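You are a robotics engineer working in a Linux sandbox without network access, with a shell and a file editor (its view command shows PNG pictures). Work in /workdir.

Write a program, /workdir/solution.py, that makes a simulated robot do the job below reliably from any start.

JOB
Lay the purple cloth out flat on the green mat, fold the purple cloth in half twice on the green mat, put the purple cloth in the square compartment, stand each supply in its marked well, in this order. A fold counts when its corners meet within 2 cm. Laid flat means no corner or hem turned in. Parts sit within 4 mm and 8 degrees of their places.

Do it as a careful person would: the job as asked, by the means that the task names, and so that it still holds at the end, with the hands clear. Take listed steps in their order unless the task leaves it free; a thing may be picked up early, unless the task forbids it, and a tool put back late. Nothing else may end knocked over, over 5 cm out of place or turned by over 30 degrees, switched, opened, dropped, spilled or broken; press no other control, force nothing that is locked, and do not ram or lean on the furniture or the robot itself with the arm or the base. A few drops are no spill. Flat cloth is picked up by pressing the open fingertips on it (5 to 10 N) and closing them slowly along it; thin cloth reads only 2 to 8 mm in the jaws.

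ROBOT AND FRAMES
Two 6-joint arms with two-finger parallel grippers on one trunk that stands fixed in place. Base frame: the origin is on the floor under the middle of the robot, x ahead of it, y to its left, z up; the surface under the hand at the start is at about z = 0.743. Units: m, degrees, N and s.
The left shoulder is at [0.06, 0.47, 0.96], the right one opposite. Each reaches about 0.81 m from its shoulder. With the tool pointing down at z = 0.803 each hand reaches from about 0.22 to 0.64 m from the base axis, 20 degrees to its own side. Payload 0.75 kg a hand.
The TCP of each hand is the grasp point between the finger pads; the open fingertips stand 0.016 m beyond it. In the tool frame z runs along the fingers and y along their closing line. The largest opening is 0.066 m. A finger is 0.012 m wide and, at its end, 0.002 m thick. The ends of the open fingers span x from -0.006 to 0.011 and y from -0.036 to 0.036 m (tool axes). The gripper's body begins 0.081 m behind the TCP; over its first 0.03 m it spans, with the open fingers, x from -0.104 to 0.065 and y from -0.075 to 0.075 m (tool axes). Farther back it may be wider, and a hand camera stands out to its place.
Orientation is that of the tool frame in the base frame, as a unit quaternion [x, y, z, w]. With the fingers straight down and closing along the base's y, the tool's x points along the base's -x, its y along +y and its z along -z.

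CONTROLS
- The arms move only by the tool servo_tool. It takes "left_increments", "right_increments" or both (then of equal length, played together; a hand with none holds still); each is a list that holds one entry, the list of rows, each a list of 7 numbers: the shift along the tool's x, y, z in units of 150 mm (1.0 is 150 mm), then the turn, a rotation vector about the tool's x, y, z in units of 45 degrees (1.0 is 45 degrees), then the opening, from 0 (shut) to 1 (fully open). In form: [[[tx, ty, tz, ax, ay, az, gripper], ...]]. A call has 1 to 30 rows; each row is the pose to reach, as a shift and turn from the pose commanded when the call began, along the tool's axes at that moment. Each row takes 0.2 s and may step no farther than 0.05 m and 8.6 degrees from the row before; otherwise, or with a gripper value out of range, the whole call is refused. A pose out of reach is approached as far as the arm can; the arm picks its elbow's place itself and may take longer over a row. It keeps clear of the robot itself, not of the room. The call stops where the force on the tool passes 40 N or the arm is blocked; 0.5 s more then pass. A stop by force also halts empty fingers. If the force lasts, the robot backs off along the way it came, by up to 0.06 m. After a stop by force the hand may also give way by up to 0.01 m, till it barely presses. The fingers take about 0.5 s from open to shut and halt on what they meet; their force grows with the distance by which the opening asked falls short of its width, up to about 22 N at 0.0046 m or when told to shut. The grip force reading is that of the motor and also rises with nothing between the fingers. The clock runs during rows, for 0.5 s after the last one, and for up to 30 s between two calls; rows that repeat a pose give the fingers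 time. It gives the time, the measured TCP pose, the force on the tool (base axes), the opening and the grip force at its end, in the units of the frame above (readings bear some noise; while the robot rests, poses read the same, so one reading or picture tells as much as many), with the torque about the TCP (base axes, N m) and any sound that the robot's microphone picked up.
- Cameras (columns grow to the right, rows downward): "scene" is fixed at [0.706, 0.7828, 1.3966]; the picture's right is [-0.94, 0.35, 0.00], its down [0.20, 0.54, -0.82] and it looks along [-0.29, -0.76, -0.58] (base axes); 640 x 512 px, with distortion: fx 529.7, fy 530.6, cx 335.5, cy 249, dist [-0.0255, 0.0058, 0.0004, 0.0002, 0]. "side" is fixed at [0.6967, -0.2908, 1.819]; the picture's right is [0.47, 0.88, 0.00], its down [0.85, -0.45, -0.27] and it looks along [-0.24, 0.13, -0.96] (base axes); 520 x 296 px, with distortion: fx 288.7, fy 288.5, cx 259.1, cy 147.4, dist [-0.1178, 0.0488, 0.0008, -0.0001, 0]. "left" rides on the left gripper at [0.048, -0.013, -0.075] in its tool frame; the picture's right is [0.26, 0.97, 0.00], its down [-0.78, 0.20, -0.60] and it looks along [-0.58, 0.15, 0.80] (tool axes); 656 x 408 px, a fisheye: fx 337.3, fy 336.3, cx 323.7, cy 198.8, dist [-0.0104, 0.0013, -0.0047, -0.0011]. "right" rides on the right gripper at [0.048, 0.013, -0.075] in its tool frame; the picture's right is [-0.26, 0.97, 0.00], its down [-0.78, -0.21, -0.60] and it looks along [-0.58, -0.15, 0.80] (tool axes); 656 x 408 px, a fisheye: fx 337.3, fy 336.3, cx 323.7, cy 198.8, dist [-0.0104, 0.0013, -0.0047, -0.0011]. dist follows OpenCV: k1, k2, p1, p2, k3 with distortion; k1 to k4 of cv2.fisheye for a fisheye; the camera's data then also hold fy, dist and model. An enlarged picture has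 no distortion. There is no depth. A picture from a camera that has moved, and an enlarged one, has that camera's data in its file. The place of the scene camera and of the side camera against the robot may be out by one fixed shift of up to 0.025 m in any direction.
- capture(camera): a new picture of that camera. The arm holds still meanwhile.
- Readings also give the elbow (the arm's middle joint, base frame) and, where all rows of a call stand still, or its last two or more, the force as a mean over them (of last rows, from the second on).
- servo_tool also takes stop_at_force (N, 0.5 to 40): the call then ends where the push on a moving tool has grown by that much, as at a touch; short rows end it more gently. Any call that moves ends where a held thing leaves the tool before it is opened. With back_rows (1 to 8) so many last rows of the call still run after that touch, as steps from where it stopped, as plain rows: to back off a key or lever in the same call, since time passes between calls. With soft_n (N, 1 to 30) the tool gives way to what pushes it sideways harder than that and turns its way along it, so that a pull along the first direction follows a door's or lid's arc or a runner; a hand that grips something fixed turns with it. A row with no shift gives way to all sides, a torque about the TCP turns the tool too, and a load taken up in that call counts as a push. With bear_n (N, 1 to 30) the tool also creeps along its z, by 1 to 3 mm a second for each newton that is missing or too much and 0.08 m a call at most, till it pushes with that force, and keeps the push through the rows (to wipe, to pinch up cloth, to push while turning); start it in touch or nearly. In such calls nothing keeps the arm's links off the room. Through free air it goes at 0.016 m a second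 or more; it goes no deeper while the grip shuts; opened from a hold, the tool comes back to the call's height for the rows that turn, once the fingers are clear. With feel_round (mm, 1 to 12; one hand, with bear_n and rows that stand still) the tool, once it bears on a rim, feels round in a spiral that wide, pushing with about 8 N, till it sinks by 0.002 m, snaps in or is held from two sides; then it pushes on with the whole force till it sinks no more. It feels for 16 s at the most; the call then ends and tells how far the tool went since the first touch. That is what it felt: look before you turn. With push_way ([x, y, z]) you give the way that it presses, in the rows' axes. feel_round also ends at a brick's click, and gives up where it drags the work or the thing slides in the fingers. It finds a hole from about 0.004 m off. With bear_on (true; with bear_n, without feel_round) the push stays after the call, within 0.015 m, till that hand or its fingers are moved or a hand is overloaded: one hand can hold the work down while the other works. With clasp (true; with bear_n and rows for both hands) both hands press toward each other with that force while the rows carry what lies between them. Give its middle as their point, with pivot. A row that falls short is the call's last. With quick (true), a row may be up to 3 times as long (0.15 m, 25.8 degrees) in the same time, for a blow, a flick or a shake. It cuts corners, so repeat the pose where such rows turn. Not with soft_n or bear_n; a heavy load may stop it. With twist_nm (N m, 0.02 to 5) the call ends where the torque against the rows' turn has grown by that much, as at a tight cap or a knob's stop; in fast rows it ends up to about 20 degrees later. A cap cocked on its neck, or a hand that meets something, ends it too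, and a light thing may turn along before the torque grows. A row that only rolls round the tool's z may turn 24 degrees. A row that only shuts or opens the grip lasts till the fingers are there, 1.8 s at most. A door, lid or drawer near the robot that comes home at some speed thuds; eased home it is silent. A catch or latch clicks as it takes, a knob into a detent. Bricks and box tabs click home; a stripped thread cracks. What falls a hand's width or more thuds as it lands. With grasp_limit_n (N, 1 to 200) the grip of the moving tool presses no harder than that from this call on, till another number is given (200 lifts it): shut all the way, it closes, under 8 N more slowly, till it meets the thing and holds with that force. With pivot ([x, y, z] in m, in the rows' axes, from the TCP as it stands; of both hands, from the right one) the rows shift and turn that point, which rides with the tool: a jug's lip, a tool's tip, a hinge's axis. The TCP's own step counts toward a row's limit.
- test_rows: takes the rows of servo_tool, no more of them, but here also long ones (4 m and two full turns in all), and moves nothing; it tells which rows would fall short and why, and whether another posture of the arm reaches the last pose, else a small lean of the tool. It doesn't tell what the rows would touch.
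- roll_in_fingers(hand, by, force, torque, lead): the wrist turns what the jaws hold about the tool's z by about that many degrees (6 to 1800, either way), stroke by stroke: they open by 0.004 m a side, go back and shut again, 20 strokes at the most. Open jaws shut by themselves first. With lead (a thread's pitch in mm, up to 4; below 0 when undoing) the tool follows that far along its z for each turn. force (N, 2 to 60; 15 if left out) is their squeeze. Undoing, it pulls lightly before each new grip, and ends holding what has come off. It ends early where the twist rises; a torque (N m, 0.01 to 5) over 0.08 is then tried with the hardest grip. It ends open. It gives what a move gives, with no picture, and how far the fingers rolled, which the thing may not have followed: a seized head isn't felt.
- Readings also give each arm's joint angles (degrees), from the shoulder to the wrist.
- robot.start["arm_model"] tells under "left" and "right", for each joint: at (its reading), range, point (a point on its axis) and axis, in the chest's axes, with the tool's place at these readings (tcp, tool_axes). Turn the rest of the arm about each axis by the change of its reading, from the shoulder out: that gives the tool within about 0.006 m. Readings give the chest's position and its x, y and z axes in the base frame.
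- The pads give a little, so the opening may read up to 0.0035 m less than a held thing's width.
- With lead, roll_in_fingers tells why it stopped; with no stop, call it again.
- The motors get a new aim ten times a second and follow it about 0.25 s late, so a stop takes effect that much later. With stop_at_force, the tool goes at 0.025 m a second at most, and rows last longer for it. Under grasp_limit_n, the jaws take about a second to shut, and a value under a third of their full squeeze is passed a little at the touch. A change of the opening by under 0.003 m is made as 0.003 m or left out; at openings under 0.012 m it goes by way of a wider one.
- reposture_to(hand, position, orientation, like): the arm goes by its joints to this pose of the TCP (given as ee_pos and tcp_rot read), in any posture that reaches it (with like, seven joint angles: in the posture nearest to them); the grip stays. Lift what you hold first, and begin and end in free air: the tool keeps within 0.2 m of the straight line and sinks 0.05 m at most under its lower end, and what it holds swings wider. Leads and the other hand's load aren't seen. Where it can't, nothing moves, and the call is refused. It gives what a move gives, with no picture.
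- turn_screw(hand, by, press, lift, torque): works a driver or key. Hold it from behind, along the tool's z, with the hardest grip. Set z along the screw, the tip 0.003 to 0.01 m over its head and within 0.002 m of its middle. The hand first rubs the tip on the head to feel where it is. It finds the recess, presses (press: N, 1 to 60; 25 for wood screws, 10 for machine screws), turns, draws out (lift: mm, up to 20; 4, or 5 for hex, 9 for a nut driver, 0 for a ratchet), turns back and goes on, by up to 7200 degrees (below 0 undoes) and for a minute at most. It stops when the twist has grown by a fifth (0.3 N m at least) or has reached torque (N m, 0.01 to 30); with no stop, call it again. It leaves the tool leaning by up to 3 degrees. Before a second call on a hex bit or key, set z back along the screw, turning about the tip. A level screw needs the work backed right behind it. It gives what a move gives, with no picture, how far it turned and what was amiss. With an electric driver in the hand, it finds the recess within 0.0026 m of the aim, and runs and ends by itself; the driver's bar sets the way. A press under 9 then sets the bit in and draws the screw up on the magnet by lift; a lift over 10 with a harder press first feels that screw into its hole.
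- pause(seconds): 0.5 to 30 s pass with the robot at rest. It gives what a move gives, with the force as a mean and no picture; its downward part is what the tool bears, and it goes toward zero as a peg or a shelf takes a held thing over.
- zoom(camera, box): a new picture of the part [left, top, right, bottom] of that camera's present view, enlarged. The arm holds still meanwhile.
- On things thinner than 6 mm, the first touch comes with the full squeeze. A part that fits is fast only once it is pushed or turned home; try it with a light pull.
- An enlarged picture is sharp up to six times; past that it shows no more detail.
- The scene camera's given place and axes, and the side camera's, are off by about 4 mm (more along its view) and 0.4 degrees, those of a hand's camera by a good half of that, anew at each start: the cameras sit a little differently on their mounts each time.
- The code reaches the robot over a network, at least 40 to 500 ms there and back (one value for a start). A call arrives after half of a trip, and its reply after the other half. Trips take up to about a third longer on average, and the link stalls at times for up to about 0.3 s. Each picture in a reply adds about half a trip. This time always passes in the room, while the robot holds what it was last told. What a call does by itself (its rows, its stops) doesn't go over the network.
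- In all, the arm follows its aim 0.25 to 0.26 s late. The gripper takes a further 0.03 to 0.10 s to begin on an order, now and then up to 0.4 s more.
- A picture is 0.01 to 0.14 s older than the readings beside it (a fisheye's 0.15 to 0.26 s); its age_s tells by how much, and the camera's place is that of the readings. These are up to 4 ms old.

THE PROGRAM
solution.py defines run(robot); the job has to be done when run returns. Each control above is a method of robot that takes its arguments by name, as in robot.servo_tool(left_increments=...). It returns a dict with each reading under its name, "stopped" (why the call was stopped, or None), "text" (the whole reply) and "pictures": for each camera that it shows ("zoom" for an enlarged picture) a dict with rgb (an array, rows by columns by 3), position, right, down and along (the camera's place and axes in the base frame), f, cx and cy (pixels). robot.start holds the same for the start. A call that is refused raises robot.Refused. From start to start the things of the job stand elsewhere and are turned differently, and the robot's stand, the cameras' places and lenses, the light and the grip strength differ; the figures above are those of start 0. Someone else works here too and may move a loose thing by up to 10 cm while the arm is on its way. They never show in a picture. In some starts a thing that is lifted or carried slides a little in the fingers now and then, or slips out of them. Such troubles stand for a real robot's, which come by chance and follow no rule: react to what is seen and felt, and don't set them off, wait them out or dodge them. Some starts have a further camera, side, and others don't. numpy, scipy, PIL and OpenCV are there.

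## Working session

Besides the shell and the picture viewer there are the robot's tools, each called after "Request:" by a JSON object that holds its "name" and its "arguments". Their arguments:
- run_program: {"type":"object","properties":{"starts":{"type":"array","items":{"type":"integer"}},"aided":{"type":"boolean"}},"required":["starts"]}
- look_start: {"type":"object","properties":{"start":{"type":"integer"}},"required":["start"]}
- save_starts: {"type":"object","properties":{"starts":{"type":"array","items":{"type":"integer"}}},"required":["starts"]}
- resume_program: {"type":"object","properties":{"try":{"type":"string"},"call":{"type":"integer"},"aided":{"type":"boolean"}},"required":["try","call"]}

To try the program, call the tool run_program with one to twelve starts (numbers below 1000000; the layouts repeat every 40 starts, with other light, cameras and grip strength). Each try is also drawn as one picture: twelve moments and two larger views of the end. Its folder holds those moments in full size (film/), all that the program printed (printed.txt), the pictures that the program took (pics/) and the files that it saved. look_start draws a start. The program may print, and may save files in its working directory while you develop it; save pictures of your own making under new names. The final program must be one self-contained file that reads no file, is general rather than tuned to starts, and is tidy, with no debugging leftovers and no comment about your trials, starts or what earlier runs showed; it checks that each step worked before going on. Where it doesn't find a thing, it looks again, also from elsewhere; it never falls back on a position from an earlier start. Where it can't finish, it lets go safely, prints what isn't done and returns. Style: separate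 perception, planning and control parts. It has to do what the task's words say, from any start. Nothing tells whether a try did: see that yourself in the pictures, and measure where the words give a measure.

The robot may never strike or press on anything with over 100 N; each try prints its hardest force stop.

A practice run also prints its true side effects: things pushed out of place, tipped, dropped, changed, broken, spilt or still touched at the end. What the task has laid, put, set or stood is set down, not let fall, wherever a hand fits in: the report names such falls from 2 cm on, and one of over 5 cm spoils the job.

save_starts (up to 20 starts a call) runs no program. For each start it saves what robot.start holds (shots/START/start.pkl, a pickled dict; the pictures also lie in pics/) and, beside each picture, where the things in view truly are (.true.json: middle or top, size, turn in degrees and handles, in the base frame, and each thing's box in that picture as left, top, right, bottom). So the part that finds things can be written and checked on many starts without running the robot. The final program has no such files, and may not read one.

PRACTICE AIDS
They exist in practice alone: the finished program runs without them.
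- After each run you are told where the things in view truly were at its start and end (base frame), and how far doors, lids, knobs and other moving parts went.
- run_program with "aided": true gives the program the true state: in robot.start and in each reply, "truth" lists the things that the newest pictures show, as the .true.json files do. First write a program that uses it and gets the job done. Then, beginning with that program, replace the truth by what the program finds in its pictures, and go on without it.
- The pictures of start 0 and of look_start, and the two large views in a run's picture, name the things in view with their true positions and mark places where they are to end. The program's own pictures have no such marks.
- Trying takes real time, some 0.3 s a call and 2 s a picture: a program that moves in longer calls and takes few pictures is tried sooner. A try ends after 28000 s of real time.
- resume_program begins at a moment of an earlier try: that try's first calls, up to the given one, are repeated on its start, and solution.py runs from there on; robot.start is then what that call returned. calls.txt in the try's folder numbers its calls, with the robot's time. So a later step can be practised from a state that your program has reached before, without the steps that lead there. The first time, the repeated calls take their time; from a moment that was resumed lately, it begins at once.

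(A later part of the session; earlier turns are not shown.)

View /workdir/pics/m.png

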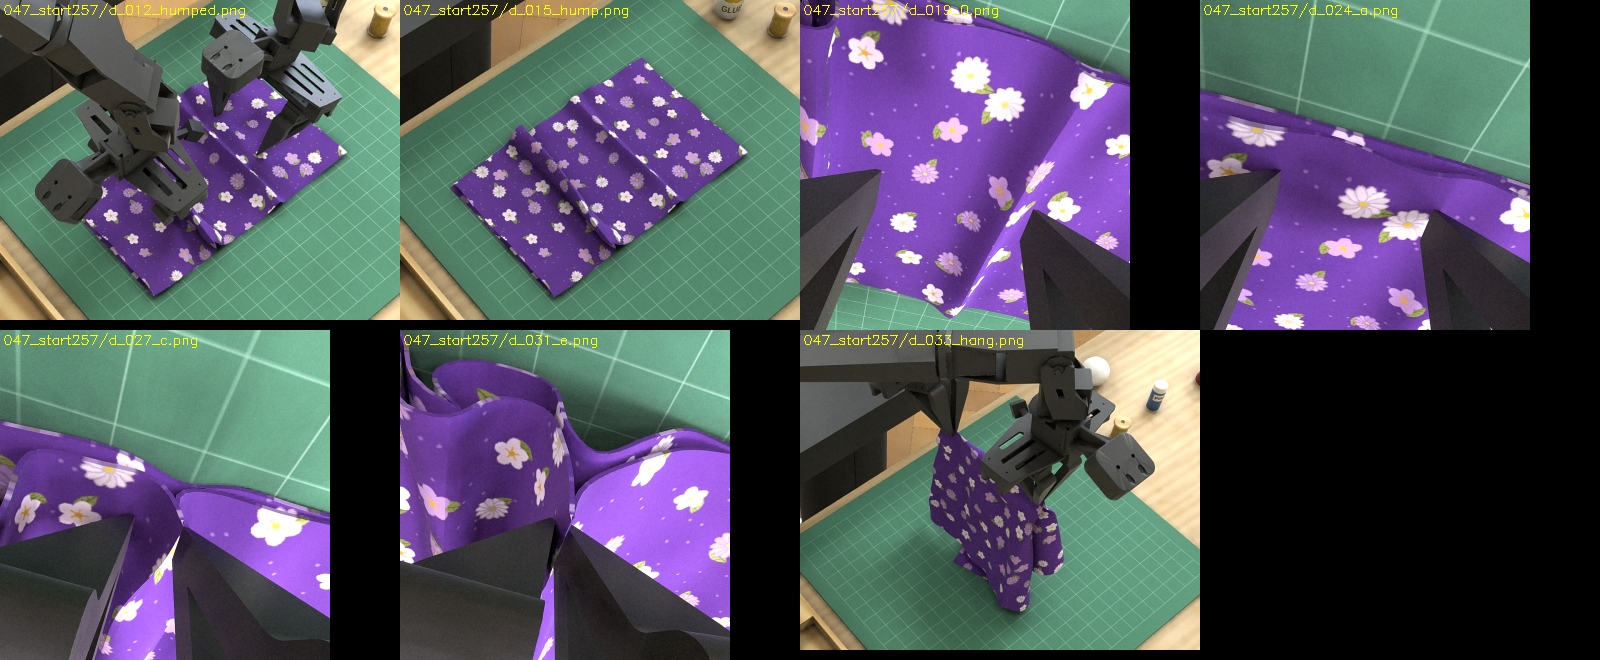

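```bash
cd /workdir/dev; wc -l src/*; cat src/77_cloth_steps.py src/90_main.py
```

```text
   147 src/10_geometry.py
   252 src/20_view.py
   161 src/30_cloth_view.py
   231 src/35_supply_view.py
   168 src/40_arm.py
   330 src/50_cloth_plan.py
   106 src/55_supply_plan.py
   269 src/60_rig.py
    60 src/70_calibrate.py
   301 src/75_cloth_moves.py
   218 src/77_cloth_steps.py
   271 src/80_supply_moves.py
    23 src/90_main.py
  2537 total
# ======================================================================================
# Control: the cloth's steps of the job
# ======================================================================================


def lift_heap(rig, shape, bite):
    """Nip the heap beside the mat at a far-reaching tip with the left hand; gives the hold or None."""
    shape = survey(rig, at_height(shape.centre, MAT_Z), 0.22, ["left"], MAT_Z)
    angles = shape.angles(0.02)
    tips = sorted(shape.tips(), key=lambda k: angles[k] / 2000 + 0.3 * shape.outline[k, 1] - length(shape.outline[k] - shape.centre))
    nips = next(filter(None, (single_nip(rig.arms, shape, k, bite, ["left"], TABLE_Z) for k in tips)), None)
    draw(shape, closed(nips or {}), "heap")  #D
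    return pick_up(rig, nips, shape)


def lift_anywhere(rig, shape, bench):
    """Pinch the cloth up inside its outline; gives the hold or None."""
    hold = hauling_hold(rig.arms, shape, bench)
    draw(shape, hold, "haul")  #D
    travel(rig, [moved(hold, UP * 0.11), moved(hold, UP * 0.04)], opening=PINCH_OPENING, rest=True)
    pinch(rig, hold, PRESS_FORCE)
    travel(rig, [moved(hold, UP * 0.06)], pace=0.02)
    say("RES hauled", [rig.gap(h) for h in hold])  #D
    if holding(rig, hold):
        return hold
    park(rig)
    return None


def bring_to_mat(rig, bench):
    """Find the cloth and, unless it lies on the mat, fetch it there."""
    for count in range(9):
        shape = survey(rig, bench.mat + [0.05, 0.0, 0.0], np.array([0.30, 0.56]))
        if is_on_mat(shape.centre, bench.mat, -0.03):
            return
        if shape.centre[1] > bench.mat[1] + MAT_HALF[1] and count % 4 < 3:
            hold = lift_heap(rig, shape, NIP_BITE + 0.008 * (count % 4))
        else:
            hold = lift_anywhere(rig, shape, bench)
        for hand in hold or ():
            rig.go({hand: [rig.arms[hand].reaching(at_height(shape.centre + [0.02, -0.05 * SIDE[hand]], MAT_Z + 0.44))]})
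            trail(rig, hand, bench.mat)
    raise Setback("the cloth could not be brought onto the mat")


def smooth_out(rig, shape, mat, slack, held_corners):
    """Sweep and drag the open cloth in turn while that promises to get it flat; gives its last silhouette."""
    for count in range(4):
        draw(shape, {}, "smooth%d" % count, [s[0] for s in rough_spots(shape, () if count else held_corners)])  #D
        if count % 2 or (count and is_flat(shape, slack + 0.001)):
            iron(rig, shape, work_centre(mat))
        else:
            sweep(rig, rough_spots(shape, () if count else held_corners))
        shape = survey(rig, mat)
        say("RES   smoothed", count, mm(shape.faults()), mm(shape.sides()), "open", SPY.truth["purple cloth"]["lies_open"], mm(SPY.truth["purple cloth"]["top_z"] - MAT_Z), mm(ordered()[:, 2] - MAT_Z), "shear", mm(shear_of(shape.quadrangle())), mm(shear_of(ordered()[:, :2])))  #D
        tucked = shape.faults()[0].max() > (0.0135 if count else 0.018) + slack or (count and shape.sides().min() < 0.305)
        if (is_flat(shape, slack + 0.001 * bool(count)) and is_on_mat(shape.quadrangle(), mat)) or tucked:
            break
    for _ in range(2):
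        if is_flat(shape, slack + 0.001) and abs(shear_of(shape.quadrangle())) > 0.005:
            square_up(rig, shape)
            shape = survey(rig, mat)
            say("RES   shear", mm(shear_of(shape.quadrangle())), mm(shear_of(ordered()[:, :2])), mm(shape.faults()), mm(shape.sides()))  #D
    return shape


def unfold(rig, shape, bench, last, misses):
    """Pick the cloth up and lay it out anew, in another way after each two misses; gives the move made, or None."""
    plans = (plan for plan in unfolding_plans(rig.arms, shape, last, NIP_BITE + 0.008 * (misses % 2))
             if all(is_on_mat(nip.tips[:3, 3], bench.mat) for nip in plan[1].values()))
    kind, nips, yaws, aside = next(itertools.islice(plans, misses // 2, None), ("trail", None, None, 0.0))
    draw(shape, closed(nips or {}), kind)  #D
    if nips:
        hold = pick_up(rig, {h: clear_of_border(nip, bench.mat) for h, nip in nips.items()}, shape)
    else:
        hold = lift_anywhere(rig, shape, bench)
    if not hold:
        return None
    move = Move(kind, shape.area, kind == "hem" and shape.area > 0.8 * CLOTH_SIDE ** 2)
    if yaws:
        spread(rig, hold, yaws, bench.mat, aside, move.outward)
    else:
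        trail(rig, *hold, bench.mat)
    return move


def lay_flat(rig, bench):
    """Unfold and smooth the cloth on the mat until it is seen to lie flat; gives its silhouette."""
    last, misses, mat = Move("trail", 0.0, False), 0, bench.mat
    bring_to_mat(rig, bench)
    for count in range(24):
        shape, slack = survey(rig, mat), 0.0005 * max(count - 8, 0)
        report("RES %d after %s%s: area %.2f" % (count, last.kind, "+" * int(last.outward), shape.area / CLOTH_SIDE ** 2))  #D
        try:
            if is_open(shape) and not misses:
                shape = smooth_out(rig, shape, mat, slack, (2, 3) if last.outward else (0, 1))
                if is_flat(shape, slack + 0.001) and is_on_mat(shape.quadrangle(), mat, 0.006):
                    draw(shape, {}, "flat"); note_flat(); checkpoint(rig, "flat")  #D
                    return shape
            move = unfold(rig, shape, bench, last, misses)
            last, misses = (move, 0) if move else (last, misses + 1)
        except Setback as why:
            recover(rig, mat, why)
            misses += 2
    raise Setback("the cloth could not be laid flat")


def aimed_hold(rig, shape, ends, insets):
    """Hover over the ends of a crease to be and check them from close by; gives the hold, or None if they are gone."""
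    hold = facing_hold(rig.arms, *ends, insets)
    say("RES tilts", [round(tilt_of(t[:3, 2])) for t in hold.values()], mm(middle_of(hold)))  #D
    travel(rig, [moved(hold, UP * 0.09), moved(hold, UP * 0.03)], opening=PINCH_OPENING, rest=True)
    for h, end in zip(HANDS, ends):
        view, inward = rig.look(h), -SIDE[h] * unit(line_of(hold))
        if not shape.agrees_with(view, hold[h][:3, 3]):
            return None
        offset = edge_offset(view, at_height(end, MAT_Z + 0.001), inward)
        say("RES  edge", h, offset and mm(offset))  #D
        hold[h] = shifted(hold[h], inward * np.clip(offset or 0.0, -0.004, 0.006))
    return hold


def fold_in_half(rig, shape, mat, centre, layers):
    """Fold the open cloth across, or the folded one along the table's x, and lay it round `centre`."""
    for attempt in range(3):
        hold = aimed_hold(rig, shape, crease_ends(shape, layers), np.add(PINCH_INSETS[layers], 0.002 * attempt))
        if hold:
            force = PINCH_FORCE[layers] + 2 * attempt
            pinch(rig, hold, force)
            gathered(rig, hold, force, layers)  #D
            if holding(rig, hold):
                hang_and_lay(rig, widened(hold, 0.003), centre + [CLOTH_SIDE / 4 - FLAP, 0.0, 0.004 + 0.003 * layers], mat)
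                return
            unpinch(rig, hold, force)
            stacked(rig, "unpinched", heading(0.0))  #D
        else:
            park(rig)
        shape = survey(rig, mat)
    raise Setback("the cloth could not be pinched up for folding")


def even_up(rig, look, flat, z):
    """Draw out the top layer of the twice folded cloth while it lies short; gives the last silhouette from `look`."""
    shape = look()
    for _ in range(2):
        corners, top, match = shape.top_corner(flat)
        ways = unit(corners[[3, 1]] - corners[0])
        lag = ways @ (top - corners[0])
        say("RES seen", mm(lag), round(match, 2), mm(length(np.roll(corners, -1, 0) - corners)), mm(shape.faults())); stacked(rig, "evened", at_height(ways[0], 0.0)); closeup(rig, at_height(shape.centre, z), "even", 0.08); checkpoint(rig, "even")  #D
        if match < 0.65 or lag[0] < 0.01:
            break
        draw_top_layer(rig, corners, top, -lag.clip(-0.5 * lag[0], [1.0, 0.5 * lag[0]]) @ ways, z)
        shape = look()
    return shape


def fold_twice(rig, flat, mat, slack):
    """Fold the flat cloth to a quarter with its last crease facing away from the robot; gives its silhouette."""
    fold_in_half(rig, flat, mat, strip_centre(rig.arms, mat), 1)
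    shape = survey(rig, mat)
    draw(shape, {}, "F1"); checkpoint(rig, "F1"); say("RES fold1", mm(shape.sides()), mm(shape.faults())); stacked(rig, "released", heading(0.0))  #D
    if is_folded(shape, 2, slack):
        fold_in_half(rig, shape, mat, np.array([max(0.37, mat[0] - 0.10), mat[1] - 0.09, MAT_Z]), 2)
        shape = even_up(rig, lambda: survey(rig, mat), flat, MAT_Z)
        draw(shape, {}, "F2"); say("RES fold2", mm(shape.sides()), mm(shape.faults())); stacked(rig, "folded", heading(0.0))  #D
        if is_folded(shape, 4, slack):
            return shape
    raise Setback("the corners of a fold do not meet")


def line_up(rig, shape, flat, mat, compartment):
    """Slide the folded cloth in front of the compartment, with its last crease facing it; gives its silhouette."""
    goal = np.clip(carry(compartment, [0.0, 0.255, 0.0])[:2], mat[:2] - MAT_HALF + 0.1, mat[:2] + MAT_HALF - 0.1)
    facing = bearing(-compartment[:3, 1])
    for _ in range(6):
        swing = wrap(facing - skew_of(shape.top_corner(flat)[0]))
        say("RES left over", round(swing), mm(shape.centre - goal[:2]), mm(shape.sides())); draw(shape, {}, "slid")  #D
        if abs(swing) < 4 and (np.abs(shape.centre - goal) < [0.01, 0.025]).all():
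            return shape
        slide(rig, shape, goal, np.clip(swing, -110.0, 110.0))
        shape = survey(rig, mat)
    raise Setback("the folded cloth could not be turned to the compartment")


def stow_cloth(rig, shape, flat, bench, slack):
    """Draw the folded cloth into the compartment by its last crease, and see that it lies there folded."""
    for _ in range(5):
        bench.case = survey_case(rig, bench.mat)
        compartment = bench.case @ pose(COMPARTMENT)
        shape = line_up(rig, shape, flat, bench.mat, compartment)
        stacked(rig, "slid", heading(-90.0))  #D
        near, far = at_height(shape.quadrangle()[1:3], MAT_Z)
        options = nip_options(rig.arms["right"], (near + far) / 2, np.cross(UP, unit(far - near)), CREASE_BITE, layers=4)
        hold = pick_up(rig, options and {"right": options[0][1]}, shape, 0.0025)
        if hold:
            drag_into(rig, hold, compartment, 0.023)
            floor = compartment[:3, 3]
            shape = even_up(rig, lambda: survey(rig, floor, 0.16, ["right"], floor[2] + 0.004), flat, floor[2])
            overhang = np.abs(carry(np.linalg.inv(compartment), at_height(shape.outline, MAT_Z))[:, :2]).max() - COMPARTMENT_HALF
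            draw(shape, {}, "box"); stacked(rig, "boxed", heading(-90.0)); checkpoint(rig, "box"); closeup(rig, compartment[:3, 3], "boxs", 0.08); say("RES box", mm(overhang), mm(shape.sides()), mm(shape.faults()))  #D
            if overhang > 0.003 or not is_folded(shape, 4, slack + 0.004):
                raise Setback("the cloth does not lie folded in the compartment")
            return
        sweep(rig, [((near + far) / 2 + UP * 0.003, np.cross(UP, unit(far - near)), CREASE_BITE + 0.02)], beyond=-0.008)
        shape = survey(rig, bench.mat)
    raise Setback("the folded cloth could not be picked up")


def put_cloth_away(rig, bench):
    """Lay the cloth flat, fold it and stow it; whatever goes wrong is mended by starting over."""
    for attempt in range(8):
        slack = 0.002 * max(attempt - 2, 0)
        try:
            flat = lay_flat(rig, bench)
            return stow_cloth(rig, fold_twice(rig, flat, bench.mat, slack), flat, bench, slack)
        except Setback as why:
            recover(rig, bench.mat, why)
    raise Setback("the cloth is not folded and in its compartment")
# ======================================================================================
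# The job
# ======================================================================================


def run(robot):
    rig, bench, cloth_stowed = Rig(robot), None, False
    try:
        park(rig)
        mat = locate_mat(rig)
        SPY.mat = mat  #D
        calibrate_arms(rig, mat)
        park(rig)
        checkpoint(rig, "cal"); say("RES cams", rig.fixed)  #D
        bench = Bench(mat, survey_case(rig, mat))
        put_cloth_away(rig, bench)
        cloth_stowed = True
        stow_supplies(rig, bench)
    except (Setback, robot.Refused) as why:
        with contextlib.suppress(Setback, robot.Refused):
            recover(rig, bench and bench.mat, why)
    undone = ["purple cloth"] * (not cloth_stowed) + [supply.name for supply in (bench.waiting if bench else SUPPLIES)]
    print("Not put away: " + ", ".join(undone) + "." if undone else "The cloth and all supplies are in their places.")
```

```bash
cd /workdir/dev; cat src/75_cloth_moves.py
```

```text
# ======================================================================================
# Control: handling the cloth
# ======================================================================================

PRESS_FORCE = 10.0
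GATHERED_GAP = {1: 0.008, 4: 0.016}
CLOSING_SHIFT = {1: 0.003, 4: -0.004}
TAUT_FORCE = 3.5
LEVEL_TOLERANCE = 0.00025
PINCH_OPENING = 0.046
STACK_HEIGHT = 0.0045
PINCH_FORCE = {1: 8.0, 2: 13.0}


def survey(rig, centre, half=MAT_HALF + 0.04, hands=HANDS, z=MAT_Z + 0.002):
    """The cloth's silhouette round a place; without the overhead camera the hands' cameras help out."""
    views = [rig.look_at(camera, at_height(box_corners(centre, half), MAT_Z)) for camera in rig.fixed]
    if "side" not in rig.fixed:
        aside = 0.16 + 0.10 * (len(hands) - 1)
        rig.go({h: [rig.arms[h].reaching(centre + [-0.03, aside * SIDE[h], 0.36], -90 * SIDE[h])] for h in hands},
               opening=FULL_OPENING, rest=True)
        views += [rig.look(h) for h in hands]
    shape = Silhouette(views, centre, np.maximum(half, 0.32), z)
    if not shape.found:
        raise Setback("the purple cloth was not found")
    return shape


def travel(rig, holds, **options):
    """Pass through a list of holds in free air."""
    holds = [reachable(rig.arms, hold) for hold in holds]
    rig.go({h: [hold[h] for hold in holds] for h in holds[0]}, **options)


def touch(rig, hold, force):
    """Come to rest just above the poses, then press both fingertips of each hand on the table."""
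    rig.settle(reachable(rig.arms, moved(hold, UP * 0.012)), 0.002, 2)
    rig.follow({h: [shifted(t, UP * 0.004), nudge(rig.give(h, 0.7 * force), t[:3, 3]) @ t] for h, t in hold.items()})
    for _ in range(6):
        say("  step", [(round(float(rig.force(h)[2]), 1), round(float(rig.tips(h)[2, 1] - t[2, 1]) * 57.3, 1)) for h, t in hold.items()])  #D
        twists = {}
        for h, tips in hold.items():
            lack, slope = force - rig.force(h)[2], tips[2, 1] - rig.tips(h)[2, 1]
            twist = rig.give(h, 0.0 if -7 < lack < 1.5 else np.clip(0.8 * lack, -5, 7))
            if twist.any() or abs(slope) * rig.opening[h] > LEVEL_TOLERANCE:
                twists[h] = [twist + np.append(np.zeros(3), np.cross(tips[:3, 1], UP) * slope)]
        if not twists:
            break
        rig.work(twists)
    say("  force", err(rig, hold), [rig.force(h).round(1) for h in hold], "level", [round(float(rig.tips(h)[2, 1]) * 57.3, 1) for h in hold])  #D


def stroke(rig, courses, widths):
    """Move the jaws through the widths while the pressing hands go through the matching poses."""
    rig.work({h: [twist_between(poses[0], t) for t in poses[1:]] for h, poses in courses.items()}, widths[1:])


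def nip_edge(rig, nips, shape):
    """Check the cloth's edge from close by and nip it; gives the hold, or None if the cloth is no longer there."""
    bite, layers = max((nip.bite, nip.layers) for nip in nips.values())
    widths = np.linspace(bite + 0.008, GATHERED_GAP[layers], 7)
    hover = {h: astride(nip, widths[0], nip.step) for h, nip in nips.items()}
    travel(rig, [moved(hover, UP * 0.09), moved(hover, UP * 0.035)], opening=widths[0], rest=True)
    aimed = {}
    for h, nip in nips.items():
        view = rig.look(h)
        if not shape.agrees_with(view, nip.tips[:3, 3]):
            say("RES DISAGREE", h)  #D
            return None
        offset = edge_offset(view, nip.tips[:3, 3] + UP * 0.002 * nip.layers, nip.way)
        say("  edge", h, offset and mm(offset))  #D
        aimed[h] = nip._replace(tips=shifted(nip.tips, nip.way * np.clip(offset or 0.0, -0.015, 0.015 / nip.layers ** 3)))
    courses = {h: [astride(nip, w, nip.step) for w in widths] for h, nip in aimed.items()}
    touch(rig, {h: poses[0] for h, poses in courses.items()}, PRESS_FORCE)
    stroke(rig, courses, widths)
    rig.work({h: [np.pad(nip.way * CLOSING_SHIFT[layers], (0, 3)) - rig.give(h, PRESS_FORCE * ease) for ease in (0.3, 0.5, 0.7, 1.0)]
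              for h, nip in nips.items()}, [widths[-1], 0.0])
    return closed(aimed)


def release(rig, hold, outward, room=0.034):
    """Open the jaws with the inner fingers nearly still, then rise outward, which tips the flaps over."""
    rig.grip(hold, 0.009)
    course = ((0.15, 0.0), (0.3, 0.0), (0.44, 0.001), (0.62, 0.005), (0.82, 0.014), (1.0, 0.045))
    holds = [reachable(rig.arms, {h: shifted(t, outward[h] * room * out - t[:3, 2] * up) for h, t in hold.items()})
             for out, up in course]
    rig.follow({h: [step[h] for step in holds] for h in hold}, np.linspace(0.009, room, 4)[1:])


def let_go(rig, hold, outward, opening=0.026):
    """Open the jaws while moving on just above the table, so that the flaps in them are laid outward."""
    holds = [reachable(rig.arms, moved(hold, outward * d)) for d in (0.004, 0.008, 0.013, 0.022, 0.036)]
    rig.follow({h: [step[h] for step in holds] for h in hold}, np.array([0.3, 0.6, 1.0]) * opening)


def put_back(rig, hold, nips):
    """Give up a hold where it was taken."""
    back = {h: shifted(t, UP * 0.007 - nips[h].way * 0.004) for h, t in hold.items()}
    travel(rig, [back], pace=0.02)
    release(rig, back, {h: -nips[h].way for h in hold})


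def pick_up(rig, nips, shape, least_gap=EMPTY_GAP):
    """A hold with cloth in every hand, which is lifted a little; or else None, with the hands parked."""
    hold = nips and nip_edge(rig, nips, shape)
    if not hold:
        park(rig)
        return None
    travel(rig, [moved(hold, UP * 0.04)], opening=0.0, pace=0.014)
    nipped(rig, nips)  #D
    if all(rig.gap(h) > least_gap for h in hold):
        return hold
    put_back(rig, hold, nips)
    park(rig)
    return None


def sweep(rig, spots, beyond=0.012):
    """Pin the cloth inside each spot with one fingertip and stroke it flat with the other."""
    for nips in sweep_turns(rig.arms, spots):
        widths = np.linspace(0.003, min(max(nip.bite for nip in nips.values()) + beyond, 0.064), 8)
        rises = np.minimum(widths / 20, 0.001)
        courses = {h: [shifted(astride(nip, w, -rise), UP * rise / 2) for w, rise in zip(widths, rises)]
                   for h, nip in nips.items()}
        first, last = ({h: poses[k] for h, poses in courses.items()} for k in (0, -1))
        travel(rig, [moved(first, UP * 0.08), moved(first, UP * 0.012)], opening=widths[0], rest=True)
        touch(rig, first, 7.0)
        stroke(rig, courses, widths)
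        park(rig, list(nips))


def tension(rig):
    line = unit(rig.place("left") - rig.place("right"))
    return line @ (rig.force("right") - rig.force("left")) / 2


def stretch(rig, hold, widest=0.36):
    """Draw the hands apart until the cloth between them is just taut; gives the width gained."""
    extra = 0.0
    while tension(rig) < TAUT_FORCE and length(line_of(hold)) + extra < widest and holding(rig, hold):
        extra += 0.016
        travel(rig, [widened(hold, extra)])
    say("RES  taut", round(length(line_of(hold)) + extra, 3), round(tension(rig), 1), [rig.gap(h) for h in hold])  #D
    return min(extra - np.clip(0.002 * (tension(rig) - 1.5), 0.0, 0.02), widest - length(line_of(hold)))


def trail(rig, hand, mat):
    """Let the cloth hang from one hand, then draw it along the mat so that its lowest corner trails."""
    arm, side = rig.arms[hand], SIDE[hand]
    near, far = max(mat[0] - 0.17, 0.27), min(mat[0] + 0.19, 0.63)
    places = [at_height(rig.place(hand), max(rig.place(hand)[2] - MAT_Z, 0.10)), at_height(mat, 0.46),
              [near, mat[1] - 0.02 - 0.17 * side, 0.48], [near + 0.05, mat[1] + 0.02 * side, 0.32],
              [far - 0.02, mat[1] + 0.17 * side, 0.035], [far, mat[1] + 0.18 * side, 0.008]]
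    poses = [arm.reaching(np.add(place, UP * MAT_Z), -50 * side) for place in places]
    rig.go({hand: poses})
    let_go(rig, {hand: poses[-1]}, heading(35 * side))
    park(rig)


def spread(rig, hold, yaws, mat, aside, outward):
    """Let the cloth hang taut between the hands and draw it down on the mat, toward the robot or outward."""
    drop, way = CLOTH_SIDE - FLAP, heading(0.0 if outward else 180.0)
    last = work_centre(mat) + way * (CLOTH_SIDE / 2 - FLAP) + [0.0, aside, 0.006]
    places = way_over_edge(last, drop, mat) if outward else way_down(last, way, drop, min(drop + 0.11, FARTHEST_HANG - last[0]))
    start, first = middle_of(hold) + UP * 0.08, places[0] + UP * 0.015
    extra = max(0.23 - length(line_of(hold)), 0.0)
    rise = [widened(squared_up(rig.arms, hold, yaws, start + share * (first - start) + UP * lift, share), share * extra)
            for share, lift in ((0.5, 0.12), (1.0, 0.0))]
    travel(rig, [moved(hold, UP * 0.08)] + rise)
    taut = widened(rise[-1], stretch(rig, rise[-1]))
    travel(rig, [moved(taut, place - first) for place in places])
    let_go(rig, moved(taut, last - first), way)
    park(rig)


def iron(rig, shape, centre):
    """Press on two corners with shut fingers and drag the open cloth to a place, which also smooths it."""
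    corners, inset = shape.quadrangle(), 0.02
    away = -1.0 if shape.centre[0] > centre[0] - 0.002 else 1.0
    starts = {}
    for h, (own, opposite, other) in zip(HANDS, ((0, 3, 1), (1, 2, 0)) if away < 0 else ((3, 0, 2), (2, 1, 3))):
        inward = unit(corners[opposite] - corners[own])
        edge = shape.entry(corners[own] + inset * unit(corners[other] - corners[own]), inward)
        starts[h] = at_height(edge + 0.012 * inward, MAT_Z)
    x = np.mean([start[0] for start in starts.values()])
    x += away * max(away * (centre[0] - x) + CLOTH_SIDE / 2 - 0.01, 0.018)
    width = max(length(starts["left"] - starts["right"]) + 0.002, CLOTH_SIDE - 2 * inset + 0.008)
    shifts = {h: np.array([x, centre[1] + SIDE[h] * width / 2, MAT_Z]) - starts[h] for h in HANDS}
    hold = {}
    for h, arm in rig.arms.items():
        for back in np.arange(0.0, 0.2, 0.005):
            place = starts[h] + shifts[h] + [-away * back, 0.0, 0.0]
            tips = arm.reaching(place, None if away > 0 else -10 * SIDE[h])
            hold[h] = shifted(tips, -shifts[h])
            if length(tips[:3, 3] - place) < 0.001:
                break
    hold = reachable(rig.arms, hold)
    travel(rig, [moved(hold, UP * 0.08), moved(hold, UP * 0.012)], opening=0.0, rest=True)
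    touch(rig, hold, 5.0)
    rig.push({h: np.outer(np.linspace(0, 1, 7)[1:], shifts[h]) for h in HANDS})
    park(rig)


def shove(rig, ways, distance):
    """Move the pressing hands along their ways until together they have gone so far."""
    starts = {h: rig.place(h) for h in ways}
    for _ in range(4):
        missing = distance - sum((rig.place(h) - starts[h]) @ way for h, way in ways.items())
        say("  shove", mm(missing))  #D
        if missing < 0.001:
            break
        rig.push({h: np.outer([0.5, 1.0], way * (missing / len(ways) + 0.001)) for h, way in ways.items()})


def square_up(rig, shape):
    """Press on the ends of the open cloth's shorter diagonal with shut fingers, and draw it out to its true length."""
    short, long = sorted(shape.quadrangle()[[[0, 2], [3, 1]]], key=lambda ends: length(ends[0] - ends[1]))
    line, gain = at_height(unit(short[0] - short[1]), 0.0), (length(long[0] - long[1]) - length(short[0] - short[1])) / 2
    hold = reachable(rig.arms, {h: rig.arms[h].reaching(at_height(end, MAT_Z) - SIDE[h] * line * 0.035)
                                for h, end in zip(HANDS, short)})
    travel(rig, [moved(hold, UP * 0.08), moved(hold, UP * 0.012)], opening=0.0, rest=True)
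    touch(rig, hold, 5.0)
    shove(rig, {h: SIDE[h] * line for h in HANDS}, gain + 0.001)
    park(rig)


def draw_top_layer(rig, corners, top, shift, z):
    """Draw the top layer's corner outward with one fingertip, while the other one stops the layers under it."""
    way, grip = at_height(unit(shift), 0.0), top + 0.025 * unit(corners[1] - corners[0]) + 0.014 * unit(corners[3] - corners[0])
    inward = across(unit(corners[1] - corners[0]))
    span = (grip - corners[0]) @ inward / -(way[:2] @ inward) + 0.003
    options = [option for option in nip_options(rig.arms["right"], at_height(grip, z), way, span) if option[1].way @ way > 0.9]
    if not options:
        raise Setback("the cloth is out of reach")
    widths = np.linspace(span, span - length(shift), 6).clip(0.008, FULL_OPENING)
    course = [shifted(astride(options[0][1], width, -STACK_HEIGHT), UP * STACK_HEIGHT / 2) for width in widths]
    hold = {"right": course[0]}
    travel(rig, [moved(hold, UP * 0.08), moved(hold, UP * 0.03)], opening=widths[0], rest=True)
    touch(rig, hold, 6.0)
    stroke(rig, {"right": course}, widths)
    stacked(rig, "drawn", at_height(unit(corners[3] - corners[0]), 0.0)); closeup(rig, middle_of(hold), "drawn", 0.05)  #D
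    park(rig, ["right"])


def slide(rig, shape, goal, swing):
    """Press on the cloth's middle with the right hand's open fingers and slide it to a place, turning it."""
    course = sliding_course(rig.arms["right"], at_height(shape.centre, MAT_Z + 0.002), at_height(goal, MAT_Z + 0.002), swing)
    hold = {"right": course[0]}
    travel(rig, [moved(hold, UP * 0.08), moved(hold, UP * 0.04)], opening=0.06, rest=True)
    if shape.agrees_with(rig.look("right"), course[0][:3, 3], 0.12):
        touch(rig, hold, 8.0)
        sink = rig.lead("right", course[0])
        rig.follow({"right": [nudge(sink, tips[:3, 3]) @ tips for tips in course[1:]]})
        say("RES slid", round(swing), rig.force("right").round(), mm(rig.place("right") - at_height(goal, MAT_Z)), round(float(rig.tips("right")[2, 1]) * 57.3, 1))  #D
    park(rig, ["right"])


def pinch(rig, hold, force):
    """Press the open fingertips on the cloth and close them along it, which raises a ridge between the jaws."""
    touch(rig, hold, force)
    rig.grip(hold, np.linspace(PINCH_OPENING - 0.004, 0.010, 10))
    rig.work({h: [-rig.give(h, force * ease) for ease in (0.3, 0.6, 1.0)] for h in hold}, 0.0)


def unpinch(rig, hold, force):
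    """Smooth the ridge out again by opening the fingers on the cloth."""
    rig.work({h: [rig.give(h, force)] * 14 for h in hold}, np.linspace(0.0, 0.064, 14).clip(0.008))
    park(rig)


def hang_and_lay(rig, hold, crease, mat):
    """Lift the cloth by the ends of its new crease until the halves hang together, and draw it onto the mat."""
    way, drop, swing = heading(0.0), CLOTH_SIDE / 2 - 0.01, wrap(90 - bearing(line_of(hold)))
    travel(rig, [rolled(rig.arms, moved(hold, UP * height), 0.0) for height in (0.015, 0.03, 0.05, 0.18)], pace=0.03)
    hanging(rig, hold)  #D
    if not holding(rig, hold):
        raise Setback("the cloth slipped from the fingers")
    turning = [rolled(rig.arms, placed(hold, middle_of(hold) + UP * 0.18, part), 0.0)
               for part in np.linspace(0, swing, 2 + int(abs(swing) / 20))[1:]]
    course = [rolled(rig.arms, placed(hold, place, swing), -18.0) for place in way_over_edge(crease, drop, mat)]
    travel(rig, turning + course[:2], pace=0.03)
    travel(rig, course[2:], pace=0.02, rest=True)
    leaving = ((0.012, 0.002, 0.0), (0.02, 0.006, 0.002), (0.028, 0.012, 0.008), (0.034, 0.02, 0.02), (0.034, 0.03, 0.05))
    holds = [reachable(rig.arms, {h: shifted(t, UP * (up + width / 2 * abs(t[2, 1])) + way * out) for h, t in course[-1].items()})
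             for width, out, up in leaving]
    rig.follow({h: [step[h] for step in holds] for h in hold}, [width for width, _, _ in leaving])
    park(rig)


def drag_into(rig, hold, compartment, flap):
    """Draw the folded cloth by its crease over the compartment's wall and lay it on the floor."""
    tips, way = hold["right"], -compartment[:3, 1]
    wall, end = (compartment[:3, 3] + way * reach for reach in (-COMPARTMENT_HALF, COMPARTMENT_HALF - flap - 0.016))
    places = [at_height(wall - way * 0.03, RIM_Z + 0.016), at_height(wall + way * 0.03, RIM_Z + 0.016),
              end - way * 0.06 + UP * 0.016, end + UP * 0.01]
    holds = [{"right": pose(place, tips[:3, :3])} for place in places]
    travel(rig, holds, pace=0.02, rest=True)
    stacked(rig, "dragged", way)  #D
    release(rig, holds[-1], {"right": way}, 0.02)
    closeup(rig, compartment[:3, 3], "rel", 0.08)  #D
    sweep(rig, [(end + way * flap + UP * 0.003, -way, flap + 0.03)], beyond=-0.008)
```

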